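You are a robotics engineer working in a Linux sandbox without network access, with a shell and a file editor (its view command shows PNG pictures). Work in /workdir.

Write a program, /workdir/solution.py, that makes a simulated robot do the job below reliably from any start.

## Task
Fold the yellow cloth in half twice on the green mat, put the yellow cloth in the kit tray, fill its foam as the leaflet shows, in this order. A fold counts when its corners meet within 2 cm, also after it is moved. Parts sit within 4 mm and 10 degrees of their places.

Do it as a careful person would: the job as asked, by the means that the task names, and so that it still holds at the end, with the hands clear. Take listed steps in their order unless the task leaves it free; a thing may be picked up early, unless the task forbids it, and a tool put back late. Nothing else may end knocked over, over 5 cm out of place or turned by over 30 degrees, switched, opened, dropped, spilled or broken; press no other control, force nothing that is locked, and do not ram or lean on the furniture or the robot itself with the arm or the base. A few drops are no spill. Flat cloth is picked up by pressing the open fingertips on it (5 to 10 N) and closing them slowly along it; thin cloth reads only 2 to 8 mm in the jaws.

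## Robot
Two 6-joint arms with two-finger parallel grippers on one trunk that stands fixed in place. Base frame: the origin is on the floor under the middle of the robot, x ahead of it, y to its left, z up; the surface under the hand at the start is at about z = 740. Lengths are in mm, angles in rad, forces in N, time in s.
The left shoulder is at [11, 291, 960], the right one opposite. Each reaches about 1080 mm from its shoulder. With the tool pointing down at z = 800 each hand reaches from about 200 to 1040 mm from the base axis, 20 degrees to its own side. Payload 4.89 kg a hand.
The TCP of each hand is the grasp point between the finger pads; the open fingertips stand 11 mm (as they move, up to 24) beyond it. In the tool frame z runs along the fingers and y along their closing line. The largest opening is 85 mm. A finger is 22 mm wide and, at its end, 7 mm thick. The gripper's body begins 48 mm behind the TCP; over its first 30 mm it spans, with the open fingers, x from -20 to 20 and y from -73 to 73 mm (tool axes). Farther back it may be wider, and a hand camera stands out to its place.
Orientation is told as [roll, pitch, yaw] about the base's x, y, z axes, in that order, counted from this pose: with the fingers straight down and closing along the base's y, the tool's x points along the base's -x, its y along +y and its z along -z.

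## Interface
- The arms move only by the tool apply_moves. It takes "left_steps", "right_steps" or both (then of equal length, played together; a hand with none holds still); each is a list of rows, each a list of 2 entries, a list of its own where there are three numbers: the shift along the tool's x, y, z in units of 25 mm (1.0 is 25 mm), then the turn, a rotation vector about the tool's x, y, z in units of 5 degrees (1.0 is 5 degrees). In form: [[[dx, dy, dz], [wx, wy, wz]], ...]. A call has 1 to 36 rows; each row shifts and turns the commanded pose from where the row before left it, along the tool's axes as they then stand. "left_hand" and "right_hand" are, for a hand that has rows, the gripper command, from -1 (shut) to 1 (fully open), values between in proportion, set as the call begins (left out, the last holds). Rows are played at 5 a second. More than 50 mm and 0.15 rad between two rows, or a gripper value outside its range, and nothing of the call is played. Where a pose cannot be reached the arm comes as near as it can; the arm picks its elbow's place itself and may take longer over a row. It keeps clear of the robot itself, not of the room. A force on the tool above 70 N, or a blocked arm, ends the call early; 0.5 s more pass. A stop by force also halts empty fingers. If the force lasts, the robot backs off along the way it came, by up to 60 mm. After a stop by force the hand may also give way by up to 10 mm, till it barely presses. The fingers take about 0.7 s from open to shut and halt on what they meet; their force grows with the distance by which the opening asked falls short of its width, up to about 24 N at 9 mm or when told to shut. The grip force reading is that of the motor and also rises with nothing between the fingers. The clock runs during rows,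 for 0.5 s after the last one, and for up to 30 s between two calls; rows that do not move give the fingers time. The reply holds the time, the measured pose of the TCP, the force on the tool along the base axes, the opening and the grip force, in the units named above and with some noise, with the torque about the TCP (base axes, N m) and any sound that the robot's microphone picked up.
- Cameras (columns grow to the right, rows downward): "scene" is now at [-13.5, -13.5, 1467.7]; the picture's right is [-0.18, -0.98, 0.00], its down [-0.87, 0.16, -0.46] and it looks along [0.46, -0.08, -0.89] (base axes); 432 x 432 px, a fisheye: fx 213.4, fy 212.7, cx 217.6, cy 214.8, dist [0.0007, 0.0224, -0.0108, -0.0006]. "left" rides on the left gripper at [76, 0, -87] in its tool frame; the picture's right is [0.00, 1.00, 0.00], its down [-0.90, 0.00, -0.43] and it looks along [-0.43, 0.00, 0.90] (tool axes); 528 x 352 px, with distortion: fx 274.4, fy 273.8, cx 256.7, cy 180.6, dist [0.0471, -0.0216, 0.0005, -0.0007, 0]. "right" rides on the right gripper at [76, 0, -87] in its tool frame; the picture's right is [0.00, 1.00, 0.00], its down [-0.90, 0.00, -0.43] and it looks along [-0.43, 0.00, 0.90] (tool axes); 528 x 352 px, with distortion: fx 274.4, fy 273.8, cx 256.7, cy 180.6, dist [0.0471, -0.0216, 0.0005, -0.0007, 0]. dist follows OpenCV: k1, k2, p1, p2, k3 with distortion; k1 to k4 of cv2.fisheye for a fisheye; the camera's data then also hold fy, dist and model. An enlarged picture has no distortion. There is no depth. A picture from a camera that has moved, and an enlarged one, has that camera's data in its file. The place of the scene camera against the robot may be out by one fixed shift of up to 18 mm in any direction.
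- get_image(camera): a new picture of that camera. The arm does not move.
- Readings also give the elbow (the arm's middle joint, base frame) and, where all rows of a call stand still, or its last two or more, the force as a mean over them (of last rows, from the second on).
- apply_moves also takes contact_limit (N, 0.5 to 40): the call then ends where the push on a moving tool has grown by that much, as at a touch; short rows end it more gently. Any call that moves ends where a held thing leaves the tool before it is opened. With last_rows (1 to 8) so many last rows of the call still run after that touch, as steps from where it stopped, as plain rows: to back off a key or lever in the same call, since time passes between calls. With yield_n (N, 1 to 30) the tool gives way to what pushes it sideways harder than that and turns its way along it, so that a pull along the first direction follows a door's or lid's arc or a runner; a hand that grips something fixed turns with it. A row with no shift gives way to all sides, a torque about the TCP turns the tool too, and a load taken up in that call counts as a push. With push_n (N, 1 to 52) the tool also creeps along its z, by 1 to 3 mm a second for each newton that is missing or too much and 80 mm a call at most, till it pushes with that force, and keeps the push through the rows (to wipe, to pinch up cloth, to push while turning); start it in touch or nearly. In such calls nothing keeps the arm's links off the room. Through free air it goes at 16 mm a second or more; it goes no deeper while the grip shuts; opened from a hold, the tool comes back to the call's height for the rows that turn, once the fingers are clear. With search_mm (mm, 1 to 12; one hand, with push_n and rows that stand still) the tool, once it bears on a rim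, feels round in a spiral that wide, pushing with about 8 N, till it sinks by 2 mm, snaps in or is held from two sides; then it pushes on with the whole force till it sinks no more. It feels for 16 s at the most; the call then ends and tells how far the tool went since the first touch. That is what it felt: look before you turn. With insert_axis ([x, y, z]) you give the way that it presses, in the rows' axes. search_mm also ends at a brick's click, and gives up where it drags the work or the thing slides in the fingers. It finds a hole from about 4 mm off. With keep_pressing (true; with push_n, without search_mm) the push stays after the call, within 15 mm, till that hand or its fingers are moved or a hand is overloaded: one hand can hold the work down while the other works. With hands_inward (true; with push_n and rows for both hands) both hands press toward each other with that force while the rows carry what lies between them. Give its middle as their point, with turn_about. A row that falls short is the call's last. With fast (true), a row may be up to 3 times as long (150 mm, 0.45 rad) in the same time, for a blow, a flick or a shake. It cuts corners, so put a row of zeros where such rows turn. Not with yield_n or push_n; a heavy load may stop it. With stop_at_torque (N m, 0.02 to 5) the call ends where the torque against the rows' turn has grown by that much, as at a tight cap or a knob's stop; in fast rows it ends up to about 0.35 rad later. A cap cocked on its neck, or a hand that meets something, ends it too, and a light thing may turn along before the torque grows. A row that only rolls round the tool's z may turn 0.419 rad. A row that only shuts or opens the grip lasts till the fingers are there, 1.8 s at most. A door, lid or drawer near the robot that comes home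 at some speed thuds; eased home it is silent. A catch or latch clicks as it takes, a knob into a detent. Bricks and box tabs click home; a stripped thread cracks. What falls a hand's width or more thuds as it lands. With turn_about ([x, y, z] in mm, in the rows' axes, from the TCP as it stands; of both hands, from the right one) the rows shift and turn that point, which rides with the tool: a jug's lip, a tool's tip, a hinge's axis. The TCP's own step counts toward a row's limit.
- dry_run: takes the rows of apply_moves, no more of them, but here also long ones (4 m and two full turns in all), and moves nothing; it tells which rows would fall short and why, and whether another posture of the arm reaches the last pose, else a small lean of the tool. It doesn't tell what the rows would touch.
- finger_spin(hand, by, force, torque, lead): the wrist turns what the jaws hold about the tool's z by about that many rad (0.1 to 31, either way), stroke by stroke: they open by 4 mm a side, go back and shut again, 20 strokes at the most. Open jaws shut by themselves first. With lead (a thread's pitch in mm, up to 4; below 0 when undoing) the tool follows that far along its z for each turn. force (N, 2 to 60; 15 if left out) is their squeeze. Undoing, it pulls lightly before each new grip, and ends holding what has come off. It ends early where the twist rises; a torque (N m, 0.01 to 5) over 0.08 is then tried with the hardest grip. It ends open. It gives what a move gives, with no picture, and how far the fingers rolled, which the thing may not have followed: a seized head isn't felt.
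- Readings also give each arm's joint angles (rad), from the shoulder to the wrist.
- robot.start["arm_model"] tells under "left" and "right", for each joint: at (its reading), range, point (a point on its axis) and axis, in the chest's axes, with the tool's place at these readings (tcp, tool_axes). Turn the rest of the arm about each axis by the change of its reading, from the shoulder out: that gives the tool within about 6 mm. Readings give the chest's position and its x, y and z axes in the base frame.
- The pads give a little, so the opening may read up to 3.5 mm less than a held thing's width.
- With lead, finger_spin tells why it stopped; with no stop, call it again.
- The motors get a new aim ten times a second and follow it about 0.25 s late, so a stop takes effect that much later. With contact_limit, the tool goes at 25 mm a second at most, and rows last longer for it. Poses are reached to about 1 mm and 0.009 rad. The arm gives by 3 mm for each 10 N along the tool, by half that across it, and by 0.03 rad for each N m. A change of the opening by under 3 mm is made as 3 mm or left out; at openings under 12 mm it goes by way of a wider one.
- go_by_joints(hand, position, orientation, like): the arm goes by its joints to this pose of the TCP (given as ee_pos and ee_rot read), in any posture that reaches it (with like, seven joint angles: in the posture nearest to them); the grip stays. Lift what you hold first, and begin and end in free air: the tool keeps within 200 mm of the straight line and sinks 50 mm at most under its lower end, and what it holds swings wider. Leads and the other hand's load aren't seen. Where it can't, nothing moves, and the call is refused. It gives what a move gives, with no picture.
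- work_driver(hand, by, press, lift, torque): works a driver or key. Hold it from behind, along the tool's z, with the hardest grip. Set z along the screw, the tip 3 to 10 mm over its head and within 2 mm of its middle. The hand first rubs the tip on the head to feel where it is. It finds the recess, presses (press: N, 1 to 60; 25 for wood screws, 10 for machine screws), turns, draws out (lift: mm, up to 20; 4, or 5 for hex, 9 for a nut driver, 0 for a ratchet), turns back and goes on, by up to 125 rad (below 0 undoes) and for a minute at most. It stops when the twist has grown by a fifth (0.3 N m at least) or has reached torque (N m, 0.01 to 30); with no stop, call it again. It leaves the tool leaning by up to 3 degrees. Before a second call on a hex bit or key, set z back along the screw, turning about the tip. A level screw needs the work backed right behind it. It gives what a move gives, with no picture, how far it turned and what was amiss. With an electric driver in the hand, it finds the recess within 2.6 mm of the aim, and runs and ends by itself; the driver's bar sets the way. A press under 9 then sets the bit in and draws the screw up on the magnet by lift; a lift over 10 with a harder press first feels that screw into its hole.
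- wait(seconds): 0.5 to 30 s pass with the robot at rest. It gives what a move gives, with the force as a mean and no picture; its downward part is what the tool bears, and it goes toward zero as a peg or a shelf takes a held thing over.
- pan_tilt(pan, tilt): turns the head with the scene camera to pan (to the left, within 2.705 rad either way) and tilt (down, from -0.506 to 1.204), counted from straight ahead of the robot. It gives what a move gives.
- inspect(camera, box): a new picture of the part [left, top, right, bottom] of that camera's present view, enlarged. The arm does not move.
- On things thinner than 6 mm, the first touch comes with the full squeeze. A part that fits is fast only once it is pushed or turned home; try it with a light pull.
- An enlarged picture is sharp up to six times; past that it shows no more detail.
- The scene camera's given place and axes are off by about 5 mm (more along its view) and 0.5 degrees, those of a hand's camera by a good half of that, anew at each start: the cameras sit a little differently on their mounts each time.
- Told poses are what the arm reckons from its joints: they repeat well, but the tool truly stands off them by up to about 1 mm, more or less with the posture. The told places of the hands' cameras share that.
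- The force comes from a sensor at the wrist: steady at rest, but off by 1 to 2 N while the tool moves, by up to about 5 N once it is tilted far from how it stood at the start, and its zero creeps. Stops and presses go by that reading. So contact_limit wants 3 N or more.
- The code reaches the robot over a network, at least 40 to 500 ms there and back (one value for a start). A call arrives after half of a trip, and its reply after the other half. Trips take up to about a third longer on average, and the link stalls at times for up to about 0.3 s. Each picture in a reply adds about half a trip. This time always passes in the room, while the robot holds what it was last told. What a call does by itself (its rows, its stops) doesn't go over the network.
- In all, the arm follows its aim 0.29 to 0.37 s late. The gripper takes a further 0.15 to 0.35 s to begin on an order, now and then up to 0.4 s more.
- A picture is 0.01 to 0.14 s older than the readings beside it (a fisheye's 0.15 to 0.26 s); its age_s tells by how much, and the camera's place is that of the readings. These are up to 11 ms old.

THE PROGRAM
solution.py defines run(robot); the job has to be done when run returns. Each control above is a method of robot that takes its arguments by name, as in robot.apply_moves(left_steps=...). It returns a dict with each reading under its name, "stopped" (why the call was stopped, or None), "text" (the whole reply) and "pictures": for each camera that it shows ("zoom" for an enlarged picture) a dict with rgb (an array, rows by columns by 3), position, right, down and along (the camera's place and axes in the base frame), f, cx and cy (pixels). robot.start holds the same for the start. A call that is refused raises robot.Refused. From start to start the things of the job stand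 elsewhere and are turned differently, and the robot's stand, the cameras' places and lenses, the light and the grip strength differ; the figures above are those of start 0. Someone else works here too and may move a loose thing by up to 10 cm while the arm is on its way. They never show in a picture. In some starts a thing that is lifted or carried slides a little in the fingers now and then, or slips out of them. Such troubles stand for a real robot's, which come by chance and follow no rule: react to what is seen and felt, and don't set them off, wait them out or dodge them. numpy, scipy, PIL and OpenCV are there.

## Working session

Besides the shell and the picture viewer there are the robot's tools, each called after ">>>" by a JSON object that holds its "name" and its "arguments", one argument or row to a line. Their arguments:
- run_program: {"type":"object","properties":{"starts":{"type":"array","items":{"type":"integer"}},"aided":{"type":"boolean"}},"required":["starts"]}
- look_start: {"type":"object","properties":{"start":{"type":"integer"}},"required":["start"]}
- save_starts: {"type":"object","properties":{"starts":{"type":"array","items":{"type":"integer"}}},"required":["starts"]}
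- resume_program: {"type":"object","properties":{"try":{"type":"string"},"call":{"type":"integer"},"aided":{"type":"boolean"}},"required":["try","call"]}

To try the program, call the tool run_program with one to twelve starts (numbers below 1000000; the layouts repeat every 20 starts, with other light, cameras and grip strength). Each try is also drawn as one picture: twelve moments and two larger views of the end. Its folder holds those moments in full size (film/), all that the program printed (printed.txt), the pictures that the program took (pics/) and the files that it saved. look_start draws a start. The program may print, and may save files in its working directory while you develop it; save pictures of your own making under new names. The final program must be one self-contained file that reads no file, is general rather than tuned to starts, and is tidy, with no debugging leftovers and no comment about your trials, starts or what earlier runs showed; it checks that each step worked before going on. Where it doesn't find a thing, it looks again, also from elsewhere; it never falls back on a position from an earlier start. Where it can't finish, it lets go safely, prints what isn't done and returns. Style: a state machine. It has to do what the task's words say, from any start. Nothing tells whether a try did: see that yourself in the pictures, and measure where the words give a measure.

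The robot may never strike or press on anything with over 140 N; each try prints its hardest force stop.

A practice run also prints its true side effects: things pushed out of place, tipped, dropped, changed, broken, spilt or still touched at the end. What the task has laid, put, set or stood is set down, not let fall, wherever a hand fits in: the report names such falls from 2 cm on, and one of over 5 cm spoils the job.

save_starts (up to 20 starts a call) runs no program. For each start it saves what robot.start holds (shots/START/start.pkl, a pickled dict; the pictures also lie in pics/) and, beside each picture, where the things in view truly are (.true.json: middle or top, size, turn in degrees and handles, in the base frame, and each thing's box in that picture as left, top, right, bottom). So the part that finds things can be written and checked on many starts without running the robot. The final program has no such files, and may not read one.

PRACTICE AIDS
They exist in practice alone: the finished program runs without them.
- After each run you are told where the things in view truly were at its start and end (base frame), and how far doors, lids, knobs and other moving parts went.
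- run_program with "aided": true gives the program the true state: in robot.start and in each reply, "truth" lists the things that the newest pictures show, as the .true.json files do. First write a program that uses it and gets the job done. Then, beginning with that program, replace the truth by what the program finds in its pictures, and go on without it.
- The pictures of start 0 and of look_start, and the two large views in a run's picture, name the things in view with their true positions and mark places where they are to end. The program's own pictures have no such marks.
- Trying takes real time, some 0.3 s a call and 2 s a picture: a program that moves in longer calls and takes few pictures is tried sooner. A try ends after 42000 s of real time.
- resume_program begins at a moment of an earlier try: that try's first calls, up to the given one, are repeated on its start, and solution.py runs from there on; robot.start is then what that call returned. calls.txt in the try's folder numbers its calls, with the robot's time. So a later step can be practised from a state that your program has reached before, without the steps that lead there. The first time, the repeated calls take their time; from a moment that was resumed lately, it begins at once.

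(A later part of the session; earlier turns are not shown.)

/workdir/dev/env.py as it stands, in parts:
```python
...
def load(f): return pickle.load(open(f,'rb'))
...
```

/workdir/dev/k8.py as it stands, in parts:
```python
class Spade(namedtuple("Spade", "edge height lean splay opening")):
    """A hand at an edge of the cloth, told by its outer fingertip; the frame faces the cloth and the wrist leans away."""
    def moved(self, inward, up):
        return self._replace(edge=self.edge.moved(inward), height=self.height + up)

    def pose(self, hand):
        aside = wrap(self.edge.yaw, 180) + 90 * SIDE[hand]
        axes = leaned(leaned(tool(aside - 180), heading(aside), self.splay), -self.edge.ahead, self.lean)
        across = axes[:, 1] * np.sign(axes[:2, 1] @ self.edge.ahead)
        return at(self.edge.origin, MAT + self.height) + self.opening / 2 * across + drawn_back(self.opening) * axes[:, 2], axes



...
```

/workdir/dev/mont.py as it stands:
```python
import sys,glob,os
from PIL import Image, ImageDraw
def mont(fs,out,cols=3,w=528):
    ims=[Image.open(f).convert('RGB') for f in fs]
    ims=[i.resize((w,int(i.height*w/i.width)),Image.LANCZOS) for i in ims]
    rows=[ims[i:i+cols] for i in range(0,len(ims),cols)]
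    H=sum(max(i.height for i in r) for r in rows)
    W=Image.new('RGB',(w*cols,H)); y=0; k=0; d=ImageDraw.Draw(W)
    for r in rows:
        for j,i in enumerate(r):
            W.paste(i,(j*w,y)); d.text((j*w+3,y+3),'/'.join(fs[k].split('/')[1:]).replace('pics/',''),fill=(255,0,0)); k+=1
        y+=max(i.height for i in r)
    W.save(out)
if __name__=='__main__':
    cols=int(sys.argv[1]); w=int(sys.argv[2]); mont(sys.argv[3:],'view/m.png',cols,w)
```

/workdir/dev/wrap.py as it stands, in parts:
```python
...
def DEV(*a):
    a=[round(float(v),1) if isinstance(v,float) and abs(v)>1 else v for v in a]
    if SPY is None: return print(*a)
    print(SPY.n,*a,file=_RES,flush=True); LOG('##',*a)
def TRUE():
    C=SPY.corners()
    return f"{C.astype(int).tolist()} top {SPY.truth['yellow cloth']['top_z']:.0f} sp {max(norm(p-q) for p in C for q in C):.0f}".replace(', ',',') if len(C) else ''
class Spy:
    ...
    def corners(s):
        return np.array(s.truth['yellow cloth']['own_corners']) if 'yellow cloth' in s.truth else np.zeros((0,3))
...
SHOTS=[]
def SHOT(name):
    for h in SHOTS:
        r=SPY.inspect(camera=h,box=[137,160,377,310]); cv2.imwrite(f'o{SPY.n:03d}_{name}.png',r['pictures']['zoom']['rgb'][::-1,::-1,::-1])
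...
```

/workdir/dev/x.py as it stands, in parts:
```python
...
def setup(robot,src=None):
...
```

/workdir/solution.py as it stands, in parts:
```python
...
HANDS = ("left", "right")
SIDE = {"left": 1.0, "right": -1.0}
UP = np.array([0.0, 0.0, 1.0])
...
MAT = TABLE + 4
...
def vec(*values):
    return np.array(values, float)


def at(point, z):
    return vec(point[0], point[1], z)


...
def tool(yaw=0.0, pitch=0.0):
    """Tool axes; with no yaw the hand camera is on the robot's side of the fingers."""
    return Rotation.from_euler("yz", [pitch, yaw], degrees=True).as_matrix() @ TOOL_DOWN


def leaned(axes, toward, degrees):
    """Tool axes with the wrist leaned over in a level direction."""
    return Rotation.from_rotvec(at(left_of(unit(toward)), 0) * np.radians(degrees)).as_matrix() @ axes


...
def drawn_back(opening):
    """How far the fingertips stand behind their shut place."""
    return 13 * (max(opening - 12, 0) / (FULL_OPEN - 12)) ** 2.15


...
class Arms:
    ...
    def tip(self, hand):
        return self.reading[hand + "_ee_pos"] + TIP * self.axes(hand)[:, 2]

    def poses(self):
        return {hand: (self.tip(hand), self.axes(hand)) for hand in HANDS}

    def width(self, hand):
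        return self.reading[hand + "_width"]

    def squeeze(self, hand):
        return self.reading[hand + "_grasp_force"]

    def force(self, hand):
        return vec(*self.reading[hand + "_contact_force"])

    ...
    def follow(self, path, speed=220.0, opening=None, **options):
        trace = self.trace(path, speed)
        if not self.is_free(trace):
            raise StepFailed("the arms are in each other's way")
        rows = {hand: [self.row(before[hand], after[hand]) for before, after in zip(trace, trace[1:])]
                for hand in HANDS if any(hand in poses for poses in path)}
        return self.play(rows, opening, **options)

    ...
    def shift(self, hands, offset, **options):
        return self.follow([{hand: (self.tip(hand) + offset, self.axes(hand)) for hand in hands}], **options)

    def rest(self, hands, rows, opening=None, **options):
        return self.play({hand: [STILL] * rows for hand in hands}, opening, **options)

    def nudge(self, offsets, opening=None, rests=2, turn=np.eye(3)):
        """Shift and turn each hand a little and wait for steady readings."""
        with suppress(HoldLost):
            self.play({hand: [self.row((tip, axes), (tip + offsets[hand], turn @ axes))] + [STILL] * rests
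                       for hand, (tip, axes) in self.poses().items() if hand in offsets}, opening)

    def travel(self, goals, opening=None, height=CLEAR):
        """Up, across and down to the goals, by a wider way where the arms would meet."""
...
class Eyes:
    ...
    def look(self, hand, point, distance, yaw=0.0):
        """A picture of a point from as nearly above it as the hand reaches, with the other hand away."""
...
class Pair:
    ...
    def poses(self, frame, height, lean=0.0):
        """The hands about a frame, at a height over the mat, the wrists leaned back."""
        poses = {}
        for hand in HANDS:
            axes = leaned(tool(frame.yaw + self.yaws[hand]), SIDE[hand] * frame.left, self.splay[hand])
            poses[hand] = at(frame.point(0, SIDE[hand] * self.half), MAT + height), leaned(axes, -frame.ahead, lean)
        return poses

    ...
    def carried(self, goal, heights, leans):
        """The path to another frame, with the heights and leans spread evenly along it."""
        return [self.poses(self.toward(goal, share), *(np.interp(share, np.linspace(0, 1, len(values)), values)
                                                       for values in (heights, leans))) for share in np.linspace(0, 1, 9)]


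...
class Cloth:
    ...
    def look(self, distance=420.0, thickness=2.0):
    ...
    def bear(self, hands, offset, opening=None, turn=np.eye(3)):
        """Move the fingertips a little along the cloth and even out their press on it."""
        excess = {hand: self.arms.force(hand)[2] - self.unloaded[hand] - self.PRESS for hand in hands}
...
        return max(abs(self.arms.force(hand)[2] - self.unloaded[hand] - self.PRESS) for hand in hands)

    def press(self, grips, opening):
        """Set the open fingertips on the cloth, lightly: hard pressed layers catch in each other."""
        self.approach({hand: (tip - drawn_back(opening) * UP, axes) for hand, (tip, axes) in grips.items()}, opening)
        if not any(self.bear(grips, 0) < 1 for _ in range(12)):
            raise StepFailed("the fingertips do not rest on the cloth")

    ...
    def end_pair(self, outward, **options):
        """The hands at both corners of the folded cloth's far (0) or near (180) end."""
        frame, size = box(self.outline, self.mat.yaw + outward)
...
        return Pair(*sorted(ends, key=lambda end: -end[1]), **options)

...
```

```bash
cd /workdir && cat src/40_cloth.py
```

```text
# ------------------------------------------------------------------- cloth

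class Pair:
    """Both hands side by side on the cloth; its frame lies midway between them."""

    def __init__(self, left, right, splay=0.0, yaws=(-90.0, 90.0)):
        self.frame = Frame((left + right) / 2, bearing(left - right) - 90)
        self.half = norm(left - right) / 2
        self.splay = dict(zip(HANDS, np.broadcast_to(splay, 2)))
        self.yaws = dict(zip(HANDS, yaws))

    def poses(self, frame, height, lean=0.0):
        """The hands about a frame, at a height over the mat, the wrists leaned back."""
        poses = {}
        for hand in HANDS:
            axes = leaned(tool(frame.yaw + self.yaws[hand]), SIDE[hand] * frame.left, self.splay[hand])
            poses[hand] = at(frame.point(0, SIDE[hand] * self.half), MAT + height), leaned(axes, -frame.ahead, lean)
        return poses

    def toward(self, goal, share):
        """A frame part of the way from the pair's own to another one."""
        start = self.frame
        return Frame(start.origin + share * (goal.origin - start.origin), start.yaw + share * wrap(goal.yaw - start.yaw))

    def carried(self, goal, heights, leans):
        """The path to another frame, with the heights and leans spread evenly along it."""
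        return [self.poses(self.toward(goal, share), *(np.interp(share, np.linspace(0, 1, len(values)), values)
                                                       for values in (heights, leans))) for share in np.linspace(0, 1, 9)]


def edge_point(outline, frame, left=0.0):
    """Where the outline ends straight ahead of a frame, so far to the left."""
    local = frame.local(outline)
    near = local[np.abs(local[:, 1] - left) < 6]
    if not len(near):
        raise StepFailed("the cloth has an odd shape")
    return frame.point(near[:, 0].max(), left)


def edge_direction(outline, corner, inward):
    """The way the outline runs from a corner, to the side that leads more inward."""
    start = np.roll(outline, -np.argmin(np.linalg.norm(outline - corner, axis=1)), 0)
    ways = [unit(side[np.argmax(np.linalg.norm(side - corner, axis=1) > 60)] - corner) for side in (start, start[::-1])]
    return max(ways, key=lambda way: way @ inward)


class Cloth:
    """Opening, folding and stowing the cloth."""

    PRESS = 3.0
    SQUEEZE = 4.5
    BITE = 38           # of an edge is gathered into the jaws
    INSET = 14.0        # of such a grip from the side
    FARTHEST = 830.0    # up to here both hands reach side by side
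    HELD = 0.8      # the jaws read more than this with cloth in them

    def __init__(self, arms, eyes, mat):
        self.arms, self.eyes, self.mat = arms, eyes, mat
        self.home = mat.moved(-40, -60)
        self.place = mat.origin
        self.outline = None
        self.unloaded = {}
        self.trail = mat.ahead      # the side that trailed when it was last laid, and so lies open

    def look(self, distance=420.0, thickness=2.0):
        for _ in range(4):
            picture = self.eyes.look("left", at(self.place, MAT), distance)
            plan = Plan(picture, self.place, 260, MAT + thickness)
            outlines = plan.outlines(yellow(plan.rgb), 5000)
            if not outlines:
                self.place = self.eyes.survey(yellow, 5000)
                continue
            aim, self.place, self.outline = self.place, centroid(outlines[0]), outlines[0]
            if norm(self.place - aim) < 45:
                DEV("look", round(area(self.outline)), box(self.outline)[1].round(), box(self.outline)[0].yaw, TRUE())
                SAVE(plan, "look")
                return
        raise StepFailed("the cloth is not in full view")

    def check_hold(self, hands=HANDS):
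        if not all(self.HELD < self.arms.width(hand) < 14 for hand in hands):
            raise StepFailed("the cloth is not in the fingers")

    def approach(self, grips, opening):
        self.arms.travel({hand: (tip + 45 * UP, axes) for hand, (tip, axes) in grips.items()}, opening, MAT + 110)
        self.arms.rest(grips, 2)
        self.unloaded.update({hand: self.arms.force(hand)[2] for hand in grips})
        self.arms.follow([grips], speed=100)

    def bear(self, hands, offset, opening=None, turn=np.eye(3)):
        """Move the fingertips a little along the cloth and even out their press on it."""
        excess = {hand: self.arms.force(hand)[2] - self.unloaded[hand] - self.PRESS for hand in hands}
        self.arms.nudge({hand: offset + excess[hand] / STIFFNESS * UP for hand in hands}, opening, 3, turn)
        return max(abs(self.arms.force(hand)[2] - self.unloaded[hand] - self.PRESS) for hand in hands)

    def press(self, grips, opening):
        """Set the open fingertips on the cloth, lightly: hard pressed layers catch in each other."""
        self.approach({hand: (tip - drawn_back(opening) * UP, axes) for hand, (tip, axes) in grips.items()}, opening)
        if not any(self.bear(grips, 0) < 1 for _ in range(12)):
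            raise StepFailed("the fingertips do not rest on the cloth")

    def pinch(self, grips, openings):
        """Close the pressing fingertips step by step; a hand that misses tries the next opening."""
        for opening in openings:
            self.press(grips, opening)
            hands = list(grips)
            for step in (step for step in (62, 56, 50, 44, 37, 26, 13, 8, 3, 0) if step < opening - 2):
                self.bear(hands, (drawn_back(opening) - drawn_back(step)) * UP, step)
                opening, hands = step, [hand for hand in hands if step > 13 or self.arms.squeeze(hand) < self.SQUEEZE]
                if not hands:
                    break
            DEV("  pinch", {h: (self.arms.width(h), self.arms.squeeze(h)) for h in grips})
            self.arms.nudge({hand: 8 * UP for hand in grips})
            grips = {hand: grips[hand] for hand in grips if self.arms.width(hand) < self.HELD}
            if not grips:
                return
        raise StepFailed("the fingers did not catch the cloth")

    def release(self, hands, opening, away):
        self.arms.rest(hands, 4, opening)
        self.arms.follow([{hand: (self.arms.tip(hand) + at(away * share, rise), self.arms.axes(hand)) for hand in hands}
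                          for share, rise in ((0.7, 22), (1.0, 80))], speed=100)

    def draw_near(self):
        """Drag the cloth by its near end to where both hands reach all of it."""
        near = self.outline[self.outline[:, 0] < self.outline[:, 0].min() + 70].mean(0) + vec(8, 0)
        way = vec(620, self.home.origin[1] - 20) - self.place
        self.pinch({"left": (at(near, MAT + 12), tool())}, (60, 70, 80))
        self.arms.follow([{"left": (at(near + way * share, MAT + height), tool())}
                          for share, height in ((0, 17), (vec(0.3, 1), 17), (1, 17), (1, 10))], speed=140)
        self.release(["left"], 60, vec(0, 0))
        self.place, self.trail = self.place + way, vec(1, 0)

    def corners(self, outward, fan=45.0):
        return [extreme(self.outline, heading(outward + turn)) for turn in (fan, -fan)]

    def open_end(self):
        """The middle of the edge that trailed, facing outward, and that edge's length."""
        left, right = self.corners(box(self.outline, bearing(self.trail))[0].yaw)
        return Frame((left + right) / 2, bearing(left - right) - 90), norm(left - right)

    def lies_open(self):
        """Whether the cloth lies at its full width; a narrow tuck at the end that was held falls out later."""
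        end, length = self.open_end()
        ahead, left = end.local(self.outline).T
        if length < CLOTH - 13 or ahead.max() > 9 or ahead.min() > -0.8 * CLOTH:
            return False
        return all(abs(np.ptp(left[np.abs(ahead + share * CLOTH) < 3]) - CLOTH) < 5 for share in (0.25, 0.5, 0.75))

    def corner_grips(self, corners):
        """Poses that close along the side edges at two corners, or None where the arms cannot take them."""
        for ends in sorted((corners, corners[::-1]), key=lambda ends: -ends[0][1]):
            grips = {}
            inward = unit(self.place - (ends[0] + ends[1]) / 2)
            for hand, corner, other in zip(HANDS, ends, ends[::-1]):
                side = edge_direction(self.outline, corner, inward)
                across = left_of(side) * np.sign(left_of(side) @ (self.place - corner))
                axes = leaned(tool(bearing(across)), corner - other, 10 if norm(corner - other) < 190 else 0)
                grips[hand] = at(corner + 12 * across + 33 * side, MAT + 8), axes
            if (all(self.arms.body.reaches(hand, tip + 130 * UP, axes) for hand, (tip, axes) in grips.items())
                    and self.arms.body.gap(grips) > 2 * self.arms.LEAST_GAP):
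                return grips
        return None

    def shake_out(self, crosswise):
        """Lift the cloth by the ends of one edge, let it hang taut and lay it down trailing."""
        yaw = box(self.outline, bearing(self.trail))[0].yaw
        edges = {turn: self.corners(yaw + turn, 50) for turn in (0, 90, -90, 180)}
        bonus = {0: -100 if crosswise else 200, 90: 0, -90: 0, 180: -150}
        ranked = sorted(edges, key=lambda turn: abs(norm(np.subtract(*edges[turn])) - CLOTH) - bonus[turn])
        grips = next(filter(None, (self.corner_grips(edges[turn]) for turn in ranked)), None)
        if grips is None:
            return self.draw_near()
        self.pinch(grips, (50, 56, 62))
        left, right = (grips[hand][0][:2] for hand in HANDS)
        pair = Pair(left, right, 10 if norm(left - right) < 180 else 0)
        onward = np.sign(pair.frame.ahead @ (pair.frame.origin - self.place))
        hang, lean = self.home.moved(-150 * onward), 0 if onward > 0 else 22
        pair.frame = pair.frame.moved(-40 * onward)
        self.arms.follow(pair.carried(hang, (130, 230, 290, 307), (0, lean)))
        pair.half = 145
        self.arms.follow([pair.poses(hang, 307, lean)], speed=20, contact_limit=3)
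        pair.half = norm(self.arms.tip("left") - self.arms.tip("right")) / 2 - 1
        DEV("  gap", round(2 * pair.half + 2), onward, TRUE())
        self.arms.follow([pair.poses(hang.moved(onward * run), height, lean if height > 200 else 0)
                          for run, height in ((-10, 282), (30, 222), (170, 72), (250, 22), (285, 8))], speed=150)
        self.release(HANDS, 50, vec(0, 0))
        self.place, self.trail = self.home.origin, -onward * self.home.ahead

    def spread(self):
        self.look()
        if not self.lies_open() and norm(self.place - self.home.origin) > 40:
            self.draw_near()
            self.look()
        for attempt in range(9):
            if self.lies_open():
                return
            self.shake_out(crosswise=attempt % 3 == 2)
            self.look()
        raise StepFailed("the cloth does not lie open")

    def lay_folded(self, pair, goal, low):
        """Lift a pinched middle line till the halves hang together, and lay them down trailing."""
        self.arms.follow([pair.poses(pair.frame, 175, 10)], speed=120)
        self.arms.follow(pair.carried(goal.moved(135), (175, 150), (10, 30)), speed=150)
        self.arms.rest(HANDS, 3)
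        DEV("  hangs", [self.arms.width(h) for h in HANDS], TRUE())
        self.check_hold()
        self.arms.follow([pair.poses(goal.moved(ahead), height, 30) for ahead, height in
                          ((135, 140), (95, 127), (55, 108), (20, 80), (-10, 45), (-30, 22), (-45, low + 1), (-70, low))], speed=90)
        self.release(HANDS, 16, -45 * goal.ahead)
        self.place, self.trail = goal.origin, goal.ahead

    def fold_once(self):
        middles = [self.open_end()[0].moved(-CLOTH / 2, 0, turn) for turn in (90, -90)]
        ends = [edge_point(self.outline, middle) - 12 * middle.ahead for middle in middles]
        pair = Pair(*sorted(ends, key=lambda end: -end[1]), yaws=(90, 90))
        self.pinch(pair.poses(pair.frame, 3), (39, 42, 45))
        self.lay_folded(pair, self.mat.moved(-22, max(30 - self.mat.origin[1], -110), -90), 9)
        self.look(thickness=3)

    def end_pair(self, outward, **options):
        """The hands at both corners of the folded cloth's far (0) or near (180) end."""
        frame, size = box(self.outline, self.mat.yaw + outward)
        ends = [edge_point(self.outline, frame, side * (size[1] / 2 - self.INSET)) for side in (1, -1)]
        return Pair(*sorted(ends, key=lambda end: -end[1]), **options)

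    def left_behind(self, hand, edge):
        """How much cloth still lies where a hand has just lifted the edge away."""
        spots = [[at(edge.point(ahead, left), MAT + 2) for ahead in range(-6, 20)] for left in range(-30, 30)]
        return yellow(sample(self.eyes.picture(hand), spots)[0]).sum()

    def turn_up(self, pair, inward, depth, thickness):
        """Take all layers of an edge flat between the jaws.

        The outer fingertips edge in along the mat and brush upward after each step, till the hems stand up.
        """
        lean = np.degrees(thickness / FULL_OPEN)
        floor = dict.fromkeys(HANDS, 0.0)

        def poses(run, rise):
            level = pair.poses(pair.frame.moved(inward * (run + FULL_OPEN / 2 + 1)),
                               rise + thickness / 2 - drawn_back(FULL_OPEN), inward * lean)
            return {hand: (tip + floor[hand] * UP, axes) for hand, (tip, axes) in level.items()}

        self.press(poses(-6, 4 + drawn_back(FULL_OPEN)), FULL_OPEN)
        floor = {hand: self.arms.tip(hand)[2] - tip[2] for hand, (tip, _) in poses(-6, 0).items()}
        DEV("  floor", floor)
        for run in range(2, depth + 1, 2):
            self.arms.step_through([poses(run, 0), poses(run + 4, 10), poses(run - 3, 10), poses(run - 2, 0.9)])
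            DEV("   ", run, [self.arms.force(h)[2] for h in HANDS], TRUE())
            if run in (10, depth): SHOT("in")
        self.arms.follow([pair.poses(pair.frame.moved(inward * (depth + 5)), thickness - 1, inward * lean)], speed=60)
        self.arms.nudge(dict.fromkeys(HANDS, 0 * UP), 0, 9)
        SHOT("shut"); DEV("  shut", [(self.arms.width(h), self.arms.squeeze(h)) for h in HANDS], self.arms.tip("right"), TRUE())

    def fold_twice(self):
        """Take the far end and carry it over to the near one."""
        pair, near = self.end_pair(0, splay=(3, 1)), self.end_pair(180).frame
        self.turn_up(pair, -1, 14, 7.0)
        self.arms.follow([pair.poses(pair.toward(near, run / CLOTH), height, lean) for run, height, lean in
                          ((42, 32, -6), (100, 90, 0), (150, 118, 10), (200, 92, 25), (250, 47, 40), (274, 21, 40), (282, 14, 40))], speed=90)
        self.arms.nudge(dict.fromkeys(HANDS, 2 * UP), 13, 3)
        self.arms.shift(HANDS, at(-35 * near.ahead, 10), speed=40)
        self.place, self.trail = near.point(CLOTH / 4, 0), near.ahead
        self.look(300, 6)

    def stow(self, bay):
        """Take the folded cloth by the edge where its corners meet and lay it in the tray."""
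        pair = self.end_pair(180, splay=(3, 1))
        self.turn_up(pair, 1, 22, 10.0)
        lift = pair.poses(pair.frame.moved(55), 45, 10)
        pair.frame, pair.splay = pair.frame.moved(120), {"left": 14, "right": -10}
        self.arms.follow([lift, *pair.carried(bay.moved(85), (140, 185, 185), (10, 25))], speed=120)
        self.arms.rest(HANDS, 3)
        SHOT("up"); DEV("  hangs", [self.arms.width(h) for h in HANDS], self.arms.tip("right"), TRUE())
        self.arms.follow([pair.poses(bay.moved(ahead), height, lean) for ahead, height, lean in
                          ((80, 135, 25), (50, 115, 25), (10, 80, 15), (-30, 38, 8), (-52, 12, 5))], speed=70)
        DEV("  laid", [self.arms.force(h) for h in HANDS], TRUE())
        self.arms.nudge(dict.fromkeys(HANDS, UP), 18, 3)
        self.arms.follow([pair.poses(bay.moved(ahead), height, 5) for ahead, height in ((-62, 16), (-70, 14), (-70, 50))], speed=40)
        self.place, self.trail = bay.origin, bay.ahead
        self.look(300, 8)
```

```bash
cd /workdir && cat dev/wrap.py dev/x.py dev/k5.py dev/last.sh dev/two.sh; sed -n '/^class Spade/,/^def edge_point/p;/def turn_up/,/def stow/p' dev/cloth_v4.txt
```

```text
# ---- dev wrapper
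import sys as _sys, os as _os, time as _time, pickle as _pickle, traceback as _tb
np.set_printoptions(precision=1,suppress=True,linewidth=200,legacy='1.25')
_LOG=None; _RES=None; SPY=None
def LOG(*a):
    print(*a,file=_LOG,flush=True)
def DEV(*a):
    a=[round(float(v),1) if isinstance(v,float) and abs(v)>1 else v for v in a]
    if SPY is None: return print(*a)
    print(SPY.n,*a,file=_RES,flush=True); LOG('##',*a)
def TRUE():
    C=SPY.corners()
    return f"{C.astype(int).tolist()} top {SPY.truth['yellow cloth']['top_z']:.0f} sp {max(norm(p-q) for p in C for q in C):.0f}".replace(', ',',') if len(C) else ''
class Spy:
    def __init__(s,r):
        s._r=r; s.start=dict(r.start); s.Refused=r.Refused; s.n=0; s.t0=_time.time(); s.truth={}; s._t(r.start); s.hist=[]; s.time=0
        if 'arm_model' not in s.start or 'left_ee_pos' not in s.start:
            s.start=dict(s.wait(seconds=0.5)); s.start['arm_model']=_pickle.load(open('/workdir/shots/0/start.pkl','rb'))['arm_model']
    def _t(s,r):
        for t in r.get('truth') or []: s.truth[t['name']+('_top' if 'top' in t else '')]=t
    def corners(s):
        return np.array(s.truth['yellow cloth']['own_corners']) if 'yellow cloth' in s.truth else np.zeros((0,3))
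    def __getattr__(s,name):
        def call(**kw):
            st=[f.name for f in _tb.extract_stack()[:-1] if f.name not in('play','follow','go','shift','rest','run','_run','<module>','call','_run_code','_run_module_as_main','main')][-3:]
            r=getattr(s._r,name)(**kw); s.n+=1; s._t(r); s.time=r.get('time',s.time)
            o={k:(len(v) if k.endswith('steps') else (round(v,2) if isinstance(v,float) else v)) for k,v in kw.items()}
            line=f"{s.n} t={s.time} r={_time.time()-s.t0:.0f} {'>'.join(st)} {name if name!='apply_moves' else ''} {str(o).replace(chr(39),'')}"
            for h in HANDS:
                if h+'_steps' in kw and h+'_ee_pos' in r:
                    line+=f"\n     {h[0]} {r[h+'_ee_pos']} {np.degrees(r[h+'_ee_rot'])} F{r[h+'_contact_force']} w{r[h+'_width']} g{r[h+'_grasp_force']}"
            if r.get('stopped'): line+='\n     STOP '+r['stopped'][:160]
            for l in r['text'].split('\n'):
                if 'sound' in l or 'heard' in l or 'reach' in l or 'search' in l or name=='dry_run': line+='\n     '+l
            if name=='apply_moves' and r.get('truth') and len(s.corners()): line+="\n     C "+TRUE()
            LOG(line)
            for p in r.get('pictures',{}).values():
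                _pickle.dump(dict(pic=p,truth=dict(s.truth),reading=s.hist[-1] if s.hist else None,where=st),open(f'p{s.n:03d}.pkl','wb'))
            if 'left_ee_pos' in r: s.hist=[{k:v for k,v in r.items() if k!='pictures'}]
            return r
        return call
def SAVE(plan,name,marks=()):
    if SPY is None: return
    o=np.clip(plan.rgb,0,255).astype(np.uint8).copy()
    for ms,col in((SPY.corners(),(255,0,0)),(marks,(0,0,255))):
        for q in ms: cv2.circle(o,tuple(int(round(v)) for v in ((np.array(q[:2])-plan.origin)/plan.step)[::-1]),5,col,2)
    cv2.imwrite(f'o{SPY.n:03d}_{name}.png',o[::-1,::-1,::-1])
SHOTS=[]
def SHOT(name):
    for h in SHOTS:
        r=SPY.inspect(camera=h,box=[137,160,377,310]); cv2.imwrite(f'o{SPY.n:03d}_{name}.png',r['pictures']['zoom']['rgb'][::-1,::-1,::-1])
_run=run
def run(robot):
    global _LOG,_RES,SPY
    _LOG=open('log.txt','w'); _RES=open('res.txt','w'); SPY=Spy(robot); LOG(_os.getcwd())
    try: _run(SPY)
    except StepFailed as e: DEV('FAILED',e)
def RUN(): return int(_os.path.basename(_os.getcwd())[:3])
def zs(robot,h,name,box=[157,170,357,290]):
    r=robot.inspect(camera=h,box=box); cv2.imwrite(f'o{SPY.n:03d}_{name}.png',r['pictures']['zoom']['rgb'][::-1,::-1,::-1])
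def snap(robot,p,name,half=35):
    q=project(robot.get_image(camera='scene')['pictures']['scene'],p)
    r=robot.inspect(camera='scene',box=[int(q[0]-half),int(q[1]-half*.7),int(q[0]+half),int(q[1]+half*.7)])
    cv2.imwrite(f'o{SPY.n:03d}_{name}.png',r['pictures']['zoom']['rgb'][...,::-1])
def setup(robot,src=None):
    import glob
    a=Arms(robot); a.reading=robot.wait(seconds=0.5); e=Eyes(robot,a); s=int(_os.getcwd().split('start')[-1])
    f=sorted(glob.glob(f'/workdir/runs/*_start{s}/mount.pkl'))
    if f: e.mount=_pickle.load(open(f[-1],'rb'))
    robot.get_image(camera='scene'); bay=vec(*SPY.truth['kit tray_top']['top'][:2])
    c=Cloth(a,e,Frame(bay+[95,370],0)); c.place=vec(*SPY.truth['yellow cloth']['centre'][:2])
    return a,e,c,Frame(bay,0),s
def run(robot):
    a,e,c,bay,s=setup(robot); SHOTS[:]=HANDS
    c.trail=vec(0,-1); c.look(thickness=3); c.fold_twice(); c.stow(bay)
#!/bin/bash
# usage: last.sh cols width
n=$(ls runs | tail -1 | cut -d_ -f1)
for d in runs/${n}_*; do echo $d; cat $d/res.txt; grep -i "reach\|STOP\|sound" $d/log.txt | cut -c1-160; done
python3 dev/mont.py ${1:-4} ${2:-390} runs/${n}_*/o*.png
#!/bin/bash
n=$(ls runs | tail -1 | cut -d_ -f1); cat runs/${n}_*/res.txt | cut -c1-${2:-200}; grep -hi "reach\|STOP\|sound" runs/${n}_*/log.txt | cut -c1-160
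f=$(ls runs/${n}_*/o*.png | grep -v "look\|corner"); python3 dev/mont.py $1 ${3:-$((1200/$1))} $(echo "$f" | sed -n '1~2p') $(echo "$f" | sed -n '2~2p') $(ls runs/${n}_*/o*look.png | tail -n +2)
class Spade(namedtuple("Spade", "edge height lean splay opening")):
    """A hand at an edge of the cloth, told by its outer fingertip; the frame faces the cloth and the wrist leans away."""

    def moved(self, inward, up):
        return self._replace(edge=self.edge.moved(inward), height=self.height + up)

    def pose(self, hand):
        aside = wrap(self.edge.yaw, 180) + 90 * SIDE[hand]
        axes = leaned(leaned(tool(aside - 180), heading(aside), self.splay), -self.edge.ahead, self.lean)
        across = axes[:, 1] * np.sign(axes[:2, 1] @ self.edge.ahead)
        return at(self.edge.origin, MAT + self.height) + self.opening / 2 * across + drawn_back(self.opening) * axes[:, 2], axes


def edge_point(outline, frame, left=0.0):
    def turn_up(self, edges, late):
        """Take all layers of an edge: the outer fingertips meet it on the mat and turn it up like a page."""
        spades = {hand: Spade(edge.moved(-7), 0.0, 6.0, 2.0, 44.0) for hand, edge in edges.items()}
        self.press({hand: spade.moved(0, 4).pose(hand) for hand, spade in spades.items()}, 44.0)
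        spades = {hand: spade.moved(late, self.arms.tip(hand)[2] - spade.pose(hand)[0][2]) for hand, spade in spades.items()}
        for inward, up in ((9, 0.8), (6, 10), (8, 0), (0, -5)):
            spades = {hand: spade.moved(inward, up) for hand, spade in spades.items()}
            self.arms.follow([{hand: spade.pose(hand) for hand, spade in spades.items()}], speed=20)
        SHOT("in")
        self.shut_on(spades)

    def corner_below(self, hand, end):
        """The corner on a hand's side of the cloth's far end, seen while the hand carries the near end."""
        plan = Plan(self.eyes.picture(hand), end.point(0, SIDE[hand] * CLOTH / 4), 45, MAT + 3, 0.5)
        SAVE(plan, "corner")
        for outline in plan.outlines(yellow(plan.rgb), 400):
            return extreme(outline, SIDE[hand] * end.left + end.ahead)
        raise StepFailed("the cloth has moved during the fold")

    def left_behind(self, hand, edge):
        """How much cloth still lies where a hand has just lifted the edge away."""
        spots = [[at(edge.point(ahead, left), MAT + 2) for ahead in range(-6, 20)] for left in range(-30, 30)]
        return yellow(sample(self.eyes.picture(hand), spots)[0]).sum()

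    def fold_twice(self):
        """Take the near end, draw the cloth straight and carry that end over to the far one."""
        pair, far = self.end_pair(180, splay=2), self.end_pair(0).frame
        length = norm(pair.frame.origin - far.origin)
        DEV("  ends", pair.frame.origin, far.origin, length)
        edges = {hand: pair.frame.moved(0, SIDE[hand] * pair.half) for hand in HANDS}
        self.turn_up(edges, np.clip(length - CLOTH - 1, 0, 8))
        self.arms.follow([pair.poses(pair.frame.moved(32), 26)], speed=60)
        DEV("  behind", [self.left_behind(hand, edges[hand]) for hand in HANDS], TRUE())
        start = Frame(pair.frame.point(-np.clip(far.origin[0] - self.FARTHEST, 30, 150), 0), self.mat.yaw)
        self.arms.follow([pair.poses(pair.frame, 16, 15), pair.poses(start.moved(15), 12, 15)], speed=90)
        self.arms.follow([pair.poses(start.moved(run), height, lean) for run, height, lean in
                          ((42, 32, 6), (100, 90, 0), (150, 118, -10), (200, 92, -20))], speed=90)
        self.arms.rest(HANDS, 1)
        fold, hems = (self.corner_below(hand, start.moved(CLOTH)) for hand in HANDS)
        goal = Frame(hems, bearing(fold - hems) - 90).moved(0, pair.half + 13)
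        DEV("  goal", goal.yaw, start.local(hems), start.local(fold), TRUE())
        self.arms.follow([pair.poses(goal.moved(ahead), height, -30) for ahead, height in ((-50, 47), (-25, 21), (-16, 13))], speed=90)
        SHOT("over"); DEV("  over", [self.arms.force(h) for h in HANDS], TRUE())
        self.arms.nudge(dict.fromkeys(HANDS, 2 * UP), 16, 3)
        self.arms.follow([pair.poses(goal.moved(14), 24, -22)], speed=40)
        self.place, self.trail = goal.point(-CLOTH / 4, 0), goal.ahead
        self.look(300, 6)

    def gather(self, pair, bite):
        """Take all layers at the near edge: the inner fingertips pin them while the outer ones push the edge up to them."""
        opening = bite + 6
        self.press(pair.poses(pair.frame.moved(bite - opening / 2), 6, 2), opening)
        DEV("  pinned", [self.arms.tip(h)[2] - MAT for h in HANDS], [self.arms.reading[h + "_moment"] for h in HANDS])
        for opening in range(opening - 4, 6, -4):
            self.bear(HANDS, at(2 * pair.frame.ahead, drawn_back(opening + 4) - drawn_back(opening)), opening)
        self.arms.nudge(dict.fromkeys(HANDS, UP), 0, 5)
        SHOT("shut"); DEV("  shut", [(self.arms.width(h), self.arms.squeeze(h)) for h in HANDS], TRUE())
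        self.check_hold()

    def stow(self, bay):
```

```bash
cd /workdir && sed -n '/def gather/,$p' dev/cloth_v5.txt; python3 -c "
import json
for t in json.load(open('shots/3/pics/000_scene.true.json')) if isinstance(json.load(open('shots/3/pics/000_scene.true.json')),list) else json.load(open('shots/3/pics/000_scene.true.json')).get('things',[]):
    if 'cloth' in str(t)[:80]: print(t)
"; ls shots/3 shots/3/pics
```

```text
    def gather(self, pair, thickness):
        """Take all layers at the near edge: the inner fingertips pin them while the outer ones push along the mat."""
        openings = np.arange(self.BITE + 5, 6, -4.0)
        leans = np.minimum(np.degrees(thickness / openings), 12)
        self.press(pair.poses(pair.frame.moved(self.BITE - openings[0] / 2), thickness / 2 + 3, leans[0]), openings[0])
        DEV("  pinned", [round(self.arms.tip(h)[2] - MAT, 1) for h in HANDS])
        for opening, lean in zip(openings[1:], np.diff(leans)):
            self.bear(HANDS, at(2 * pair.frame.ahead, drawn_back(opening + 4) - drawn_back(opening)), opening,
                      leaned(np.eye(3), -pair.frame.ahead, lean))
            if 19 < opening < 24: SHOT("half")
        self.arms.nudge(dict.fromkeys(HANDS, UP), 0, 7)
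        DEV("  shut", [(self.arms.width(h), self.arms.squeeze(h)) for h in HANDS], TRUE())
        self.check_hold()

    def fold_twice(self):
        """Take the near end, draw the cloth straight and carry that end over to the far one."""
        pair, far = self.end_pair(180, splay=(4, 0)), self.end_pair(0).frame
        DEV("  ends", pair.frame.origin, far.origin)
        self.gather(pair, 3.4)
        self.arms.follow([pair.poses(pair.frame.moved(45), 28)], speed=60)
        DEV("  behind", [self.left_behind(h, pair.frame.moved(0, SIDE[h] * pair.half)) for h in HANDS], TRUE()); SHOT("up")
        start = Frame(pair.frame.point(-np.clip(far.origin[0] - self.FARTHEST, 20, 150), 0), self.mat.yaw)
        self.arms.follow([pair.poses(pair.frame.moved(25), 16, 12), pair.poses(start.moved(self.BITE), 12, 12)], speed=90)
        self.arms.follow([pair.poses(start.moved(run), height, 5) for run, height in
                          ((57, 32), (110, 85), (150, 104), (195, 80))], speed=90)
        self.arms.rest(HANDS, 1)
        fold, hems = (self.corner_below(hand, start.moved(CLOTH)) for hand in HANDS)
        goal = Frame(hems, bearing(fold - hems) - 90).moved(-self.BITE, pair.half + self.INSET)
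        DEV("  goal", goal.yaw, start.local(hems), start.local(fold), TRUE())
        self.arms.follow([pair.poses(goal.moved(ahead), height, 5) for ahead, height in ((-34, 47), (-9, 21), (-2, 8))], speed=90)
        DEV("  over", [self.arms.force(h) for h in HANDS], TRUE())
        self.arms.nudge(dict.fromkeys(HANDS, 0 * UP), 20, 4)
        SHOT("open")
        self.arms.follow([pair.poses(goal.moved(ahead), height, 5) for ahead, height in ((13, 8), (22, 16))], speed=30)
        SHOT("turn"); DEV("  turn", TRUE())
        self.arms.follow([pair.poses(goal.moved(ahead), height, 5) for ahead, height in ((32, 19), (52, 18))], speed=30)
        self.place, self.trail = goal.point(self.BITE - CLOTH / 4, 0), goal.ahead
        self.look(300, 6)

    def stow(self, bay):
        """Take the folded cloth by its second fold and draw it over the foam into the tray."""
        pair = self.end_pair(180, splay=9, yaws=(-90, -90))
        self.gather(pair, 5.0)
        lift = pair.poses(pair.frame.moved(55), 45, 3)
        pair.frame = pair.frame.moved(110)
        self.arms.follow([lift, *pair.carried(bay.moved(145), (130, 170, 170), (5, 30))], speed=120)
        self.arms.rest(HANDS, 3)
        DEV("  hangs", [self.arms.width(h) for h in HANDS], self.arms.tip("right"), TRUE())
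        self.arms.follow([pair.poses(bay.moved(ahead), height, lean) for ahead, height, lean in
                          ((140, 140, 30), (105, 120, 30), (60, 85, 25), (5, 45, 15), (-25, 20, 8), (-40, 10, 5), (-54, 9, 5))], speed=70)
        DEV("  laid", [self.arms.force(h) for h in HANDS], TRUE())
        self.arms.nudge(dict.fromkeys(HANDS, 3 * UP), 24, 3)
        self.arms.follow([pair.poses(bay.moved(ahead), height, 5) for ahead, height in ((-66, 20), (-72, 50))], speed=40)
        self.place, self.trail = bay.origin, bay.ahead
        self.look(300, 8)
{'name': 'yellow cloth', 'centre': [759.0, 264.0, 759.0], 'corners': [[658.0, 239.0, 772.0], [849.0, 171.0, 746.0], [891.0, 317.0, 745.0], [669.0, 318.0, 767.0]], 'top_z': 794.0, 'own_corners': [[721.0, 332.0, 761.0], [681.0, 264.0, 745.0], [849.0, 171.0, 746.0], [891.0, 317.0, 745.0]], 'lies_open': 0.32, 'box': [166, 135, 203, 169]}
shots/3:
pics
start.pkl

shots/3/pics:
000_left.json
000_left.png
000_left.true.json
000_right.json
000_right.png
000_right.true.json
000_scene.json
000_scene.png
000_scene.true.json
```

```bash
cd /workdir && sed -n '/def shut_on/,/def turn_up/p' dev/cloth_v4.txt; cat dev/k8.py; cat runs/070*/res.txt | cut -c1-170; cat runs/066*/res.txt | cut -c1-200; cat runs/068*/res.txt | cut -c1-200; cat runs/069*/res.txt | cut -c1-200
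```

```text
    def shut_on(self, spades):
        """Shut the jaws while the outer fingers stay where they are."""
        for opening in (38, 32, 26, 20, 14, 8, 3):
            with suppress(HoldLost):
                self.arms.follow([{hand: spade._replace(opening=opening).pose(hand) for hand, spade in spades.items()}],
                                 opening=opening)
        self.arms.rest(spades, 3)
        DEV("  shut", [(self.arms.width(h), self.arms.squeeze(h)) for h in spades], self.arms.tip("right"), TRUE())

    def turn_up(self, edges, late):
class Spade(namedtuple("Spade", "edge height lean splay opening")):
    """A hand at an edge of the cloth, told by its outer fingertip; the frame faces the cloth and the wrist leans away."""

    def moved(self, inward, up):
        return self._replace(edge=self.edge.moved(inward), height=self.height + up)

    def pose(self, hand):
        aside = wrap(self.edge.yaw, 180) + 90 * SIDE[hand]
        axes = leaned(leaned(tool(aside - 180), heading(aside), self.splay), -self.edge.ahead, self.lean)
        across = axes[:, 1] * np.sign(axes[:2, 1] @ self.edge.ahead)
        return at(self.edge.origin, MAT + self.height) + self.opening / 2 * across + drawn_back(self.opening) * axes[:, 2], axes



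def run(robot):
    a,e,c,bay,s=setup(robot); SHOTS[:]=['right']
    c.trail=vec(0,-1); c.look(thickness=3)
    pair=c.end_pair(180); h='right'; edge=pair.frame.moved(0,-pair.half-3); DEV(edge.origin,edge.yaw)
    sp=Spade(edge.moved(-7),0,4.3,0,70)
    c.press({h:sp.moved(0,4).pose(h)},70)
    sp=sp.moved(7,a.tip(h)[2]-sp.pose(h)[0][2]); DEV('floor',sp.height)
    a.nudge({h:0.7*UP})
    def T(): return SPY.corners()[:2].round(1).tolist()
    for late in (1,2,3,4,5,6):
        a.follow([{h:sp.moved(late,0).pose(h)}],speed=20); t0=T(); f=a.force(h)[2]-c.unloaded[h]; z=a.tip(h)[2]-sp.pose(h)[0][2]
        a.follow([{h:sp.moved(late+4,9).pose(h)}],speed=60); DEV(late,f,round(z,1),t0,T())
        a.follow([{h:sp.moved(late+14,10).pose(h)}],speed=40); DEV('   ',T()); SHOT('in')
        a.follow([{h:sp.moved(-7,10).pose(h)},{h:sp.moved(-7,-0.3).pose(h)}],speed=40)
5 look 44768 [304. 152.] 0.0 [[557,6,745],[558,11,747],[849,9,749],[856,5,750]] top 757 sp 299
5 [553.  15.] -0.4774537773095773
10 floor 0.24545253603605488
13 1 3.6 -0.3 [[557.0, 6.0, 745.0], [558.0, 11.0, 747.0]] [[558.0, 7.0, 747.0], [561.0, 11.0, 751.0]]
14     [[558.0, 7.0, 747.0], [568.0, 12.0, 752.0]]
18 2 -0.30000000000000004 0.3 [[557.0, 6.0, 745.0], [559.0, 11.0, 747.0]] [[557.0, 7.0, 748.0], [560.0, 11.0, 752.0]]
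19     [[558.0, 7.0, 746.0], [568.0, 10.0, 753.0]]
23 3 2.3 0.1 [[557.0, 6.0, 745.0], [559.0, 10.0, 747.0]] [[558.0, 7.0, 747.0], [563.0, 10.0, 752.0]]
24     [[558.0, 7.0, 747.0], [571.0, 12.0, 755.0]]
28 4 1.8 0.2 [[557.0, 6.0, 745.0], [560.0, 10.0, 747.0]] [[562.0, 6.0, 753.0], [563.0, 11.0, 754.0]]
29     [[572.0, 8.0, 756.0], [571.0, 11.0, 756.0]]
33 5 -0.1 0.1 [[562.0, 7.0, 753.0], [561.0, 9.0, 753.0]] [[566.0, 8.0, 757.0], [563.0, 9.0, 758.0]]
34     [[580.0, 10.0, 756.0], [573.0, 11.0, 761.0]]
38 6 -0.2 0.0 [[564.0, 8.0, 755.0], [561.0, 10.0, 755.0]] [[569.0, 8.0, 759.0], [564.0, 10.0, 761.0]]
39     [[580.0, 9.0, 761.0], [574.0, 13.0, 765.0]]
5 look 44766 [304. 152.] 0.0 [[557,6,745],[558,11,747],[849,9,749],[856,5,750]] top 757 sp 299
5   ends [554.  78.] [855.  78.] 301.0
24 FAILED stopped in row 3 (left hand): the held thing left the tool; the commanded pose is now the measured one
5 look 44758 [304. 152.] 0.0 [[557,6,745],[558,11,747],[849,9,749],[856,5,750]] top 757 sp 299
5   ends [553.5  78. ] [855.  78.]
16   pinned [0.7, -0.0]
28   shut [(3.6, 37.6), (6.7, 7.1)] [[585,8,745],[584,14,749],[848,9,749],[854,4,750]] top 764 sp 270
31   behind [0, 0] [[595,7,772],[595,14,776],[848,9,749],[854,4,750]] top 790 sp 260
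38   goal 0.3819662047290251 [307. -74.] [306.  76.] [[721,8,823],[721,14,827],[830,11,749],[836,6,750]] top 841 sp 139
39   over [array([-0.4,  0.7,  6.4]), array([0.4, 0.2, 1.4])] [[793,10,752],[793,16,756],[829,10,750],[836,6,751]] top 771 sp 44
45   turn [[814,10,765],[816,15,763],[829,10,749],[836,5,749]] top 765 sp 28
49 look 22220 [150. 157.] 0.0 [[820,10,765],[821,15,763],[829,10,748],[836,5,749]] top 765 sp 23
55   pinned [2.6, 2.6]
67   shut [(5.3, 8.0), (7.2, 9.9)] [[816,5,762],[818,13,763],[832,10,749],[837,6,749]] top 772 sp 25
69   hangs [4.3, 6.0] [ 776.3 -252.2  911.5] [[799,-262,810],[803,-253,807],[786,-237,773],[786,-238,771]] top 928 sp 48
70   laid [array([0.8, 0.5, 0.8]), array([1.3, 1.1, 4.4])] [[673,-265,764],[674,-261,763],[710,-246,752],[710,-252,753]] top 773 sp 43
75 look 22842 [159. 162.] 1.3 [[673,-265,764],[675,-261,763],[710,-245,752],[710,-252,753]] top 764 sp 44
5 look 22226 [150. 157.] 0.0 [[820,10,765],[821,15,763],[829,10,748],[836,5,749]] top 765 sp 23
13 [array([-0.2, -0.5,  0.2]), array([-0.2,  0.1,  0.4])] [[833,11,753],[834,15,752],[829,10,748],[836,5,748]] top 760 sp 11
16 [[825,10,763],[826,15,762],[829,10,748],[836,5,749]] top 764 sp 19
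17 [[825,10,763],[826,15,762],[829,10,748],[836,5,749]] top 764 sp 19
```

```bash
cd /workdir
sed -n '1,/^def run/p' dev/k8.py | head -n -1 > dev/spade.py
cat >> dev/spade.py <<'E'
def gather(self, pair, thickness, bite=38, hands=HANDS, shut=0):
    openings = np.arange(bite + 5, 6, -4.0)
    leans = np.minimum(np.degrees(thickness / openings), 12)
    P=pair.poses(pair.frame.moved(bite - openings[0] / 2), thickness / 2 + 3, leans[0])
    self.press({h:P[h] for h in hands}, openings[0])
    DEV("  pinned", [round(self.arms.tip(h)[2] - MAT, 1) for h in hands], TRUE())
    for opening, lean in zip(openings[1:], np.diff(leans)):
        hands=[h for h in hands if self.arms.squeeze(h)<6]
        if not hands: break
        self.bear(hands, at(2 * pair.frame.ahead, drawn_back(opening + 4) - drawn_back(opening)), opening,
                  leaned(np.eye(3), -pair.frame.ahead, lean))
        DEV('   ',opening,[(self.arms.width(h), self.arms.squeeze(h)) for h in HANDS], TRUE())
        if 21 < opening < 26: SHOT("half")
E
cat > dev/m1.py <<'E'
def run(robot):
    a,e,c,bay,s=setup(robot); C=SPY.corners()
    if np.ptp(C[:,0])>200: return exp1(a,e,c)
    if C[0,0]<700: return exp2(a,e,c,bay)
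    exp3(a,e,c)
def exp1(a,e,c):
    SHOTS[:]=HANDS
    c.trail=vec(0,-1); c.look(thickness=3)
    pair=c.end_pair(180)
    S={h:Spade(pair.frame.moved(-7,SIDE[h]*pair.half),0,6,{'left':6,'right':1}[h],44) for h in HANDS}
    c.press({h:S[h].moved(0,4).pose(h) for h in HANDS},44)
    S={h:S[h].moved(0,a.tip(h)[2]-S[h].pose(h)[0][2]) for h in HANDS}
    h='left'; sp=S[h]
    for inward,up in ((9,0.8),(6,10),(8,0),(0,-5)):
        sp=sp.moved(inward,up); a.follow([{h:sp.pose(h)}],speed=20); DEV(inward,up,TRUE())
    SHOT('in')
    a.follow([{h:sp._replace(opening=4).pose(h)}],speed=60); a.nudge({h:0*UP},0,7); DEV('shut',a.width(h),a.squeeze(h),TRUE()); SHOT('shut')
    sp=sp._replace(opening=4)
    for inward,up in ((2,10),(5,10),(8,10)):
        sp=sp.moved(inward,up); a.follow([{h:sp.pose(h)}],speed=40); DEV(inward,up,TRUE())
    SHOT('up')
def exp2(a,e,c,bay):
    SHOTS[:]=HANDS; self=c
    c.look(300,6)
    pair=c.end_pair(180,splay=(3,1))
    gather(c,pair,8.0,48)
    a.nudge(dict.fromkeys(HANDS, UP), 0, 7); DEV("  shut", [(a.width(h), a.squeeze(h)) for h in HANDS], TRUE()); SHOT('shut')
    lift = pair.poses(pair.frame.moved(65), 45, 10)
    pair.frame, pair.splay = pair.frame.moved(120), {"left": 14, "right": -10}
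    self.arms.follow([lift, *pair.carried(bay.moved(95), (130, 170, 170), (10, 25))], speed=120)
    self.arms.rest(HANDS, 3)
    SHOT("up"); DEV("  hangs", [self.arms.width(h) for h in HANDS], self.arms.tip("right"), TRUE())
    self.arms.follow([pair.poses(bay.moved(ahead), height, lean) for ahead, height, lean in
                      ((80, 115, 25), (55, 92, 25), (20, 62, 15), (-10, 30, 8), (-28, 12, 5))], speed=70)
    DEV("  laid", [self.arms.force(h) for h in HANDS], TRUE())
    self.arms.nudge(dict.fromkeys(HANDS, UP), 50, 5); DEV('open',TRUE()); SHOT('open')
    self.arms.follow([pair.poses(bay.moved(ahead), height, 5) for ahead, height in ((-38, 22), (-45, 60))], speed=40)
    self.place, self.trail = bay.origin, bay.ahead
    self.look(300, 8)
def exp3(a,e,c):
    c.look(300,6); h='right'; SHOTS[:]=[h]
    a.travel({**a.PARK,h:(vec(785,22,MAT+40),tool(90))},0)
    for y in range(22,160,20):
        a.follow([{h:(vec(x,y,MAT+z),tool(90))} for x,z in ((785,35),(795,20),(815,16),(822,9))],speed=50); a.rest([h],3); f=a.force(h); t=TRUE()
        a.shift([h],30*UP); DEV(y,f,t,TRUE())
    c.look(300,6)
E
cat src/*.py dev/x.py dev/spade.py dev/m1.py dev/wrap.py > solution.py
```

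```text
(no output)
```

>>> {"name": "resume_program", "arguments": {
  "try": "053_start3",
  "call": 135,
  "aided": true
}}

```text
start 3: the program ran to its end; ended at 340 s after 26 calls; force stops 0; side effects: microfibre is still touched; picture: runs/072_start3/film.png
truly, at the start (base frame, mm): yellow cloth middle [759.0, 264.0, 759.0], its own corners [[721.0, 332.0, 761.0], [681.0, 264.0, 745.0], [849.0, 171.0, 746.0], [891.0, 317.0, 745.0]], 32% lying open; green mat top [725.0, 180.0, 744.0], turned 90.0 degrees; kit tray top [630.0, -190.0, 744.0], turned -90.0 degrees; blue spray bottle middle [647.0, -431.0, 789.0], turned -131.0 degrees; red primer bottle middle [664.0, -379.0, 774.0], turned -6.0 degrees; green wax tube middle [808.0, -374.0, 780.0], turned 58.0 degrees; pocket squeegee middle [559.0, -345.0, 789.0], turned -90.0 degrees; felt block middle [470.0, -422.0, 770.0], turned -134.0 degrees; kit tray middle [680.0, -190.0, 755.0], turned -90.0 degrees
truly, at the end (base frame, mm): yellow cloth middle [706.0, 75.0, 746.0], its own corners [[557.0, 7.0, 745.0], [558.0, 11.0, 747.0], [850.0, 9.0, 749.0], [856.0, 5.0, 750.0]], 51% lying open; green mat top [725.0, 180.0, 744.0], turned 90.0 degrees; kit tray top [630.0, -190.0, 744.0], turned -90.0 degrees; green wax tube middle [808.0, -374.0, 780.0], turned 58.0 degrees; kit tray middle [680.0, -190.0, 755.0], turned -90.0 degrees
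```

>>> {"name": "resume_program", "arguments": {
  "try": "060_start3",
  "call": 168,
  "aided": true
}}

```text
start 3: the program ran to its end; ended at 427 s after 41 calls; force stops 0; side effects: none; picture: runs/073_start3/film.png
truly, at the start (base frame, mm): yellow cloth middle [759.0, 264.0, 759.0], its own corners [[721.0, 332.0, 761.0], [681.0, 264.0, 745.0], [849.0, 171.0, 746.0], [891.0, 317.0, 745.0]], 32% lying open; green mat top [725.0, 180.0, 744.0], turned 90.0 degrees; kit tray top [630.0, -190.0, 744.0], turned -90.0 degrees; blue spray bottle middle [647.0, -431.0, 789.0], turned -131.0 degrees; red primer bottle middle [664.0, -379.0, 774.0], turned -6.0 degrees; green wax tube middle [808.0, -374.0, 780.0], turned 58.0 degrees; pocket squeegee middle [559.0, -345.0, 789.0], turned -90.0 degrees; felt block middle [470.0, -422.0, 770.0], turned -134.0 degrees; kit tray middle [680.0, -190.0, 755.0], turned -90.0 degrees
truly, at the end (base frame, mm): yellow cloth middle [639.0, -189.0, 749.0], its own corners [[578.0, -262.0, 745.0], [576.0, -257.0, 746.0], [577.0, -258.0, 750.0], [574.0, -260.0, 759.0]], 25% lying open; green mat top [725.0, 180.0, 744.0], turned 90.0 degrees; kit tray top [630.0, -190.0, 744.0], turned -90.0 degrees; blue spray bottle middle [647.0, -431.0, 789.0], turned -131.0 degrees; red primer bottle middle [664.0, -379.0, 774.0], turned -6.0 degrees; green wax tube middle [808.0, -374.0, 780.0], turned 58.0 degrees; pocket squeegee middle [559.0, -345.0, 789.0], turned -90.0 degrees; felt block middle [470.0, -422.0, 770.0], turned -134.0 degrees; kit tray middle [680.0, -190.0, 755.0], turned -90.0 degrees; cleaning kit leaflet middle [984.0, -285.0, 873.0], turned -90.0 degrees
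```

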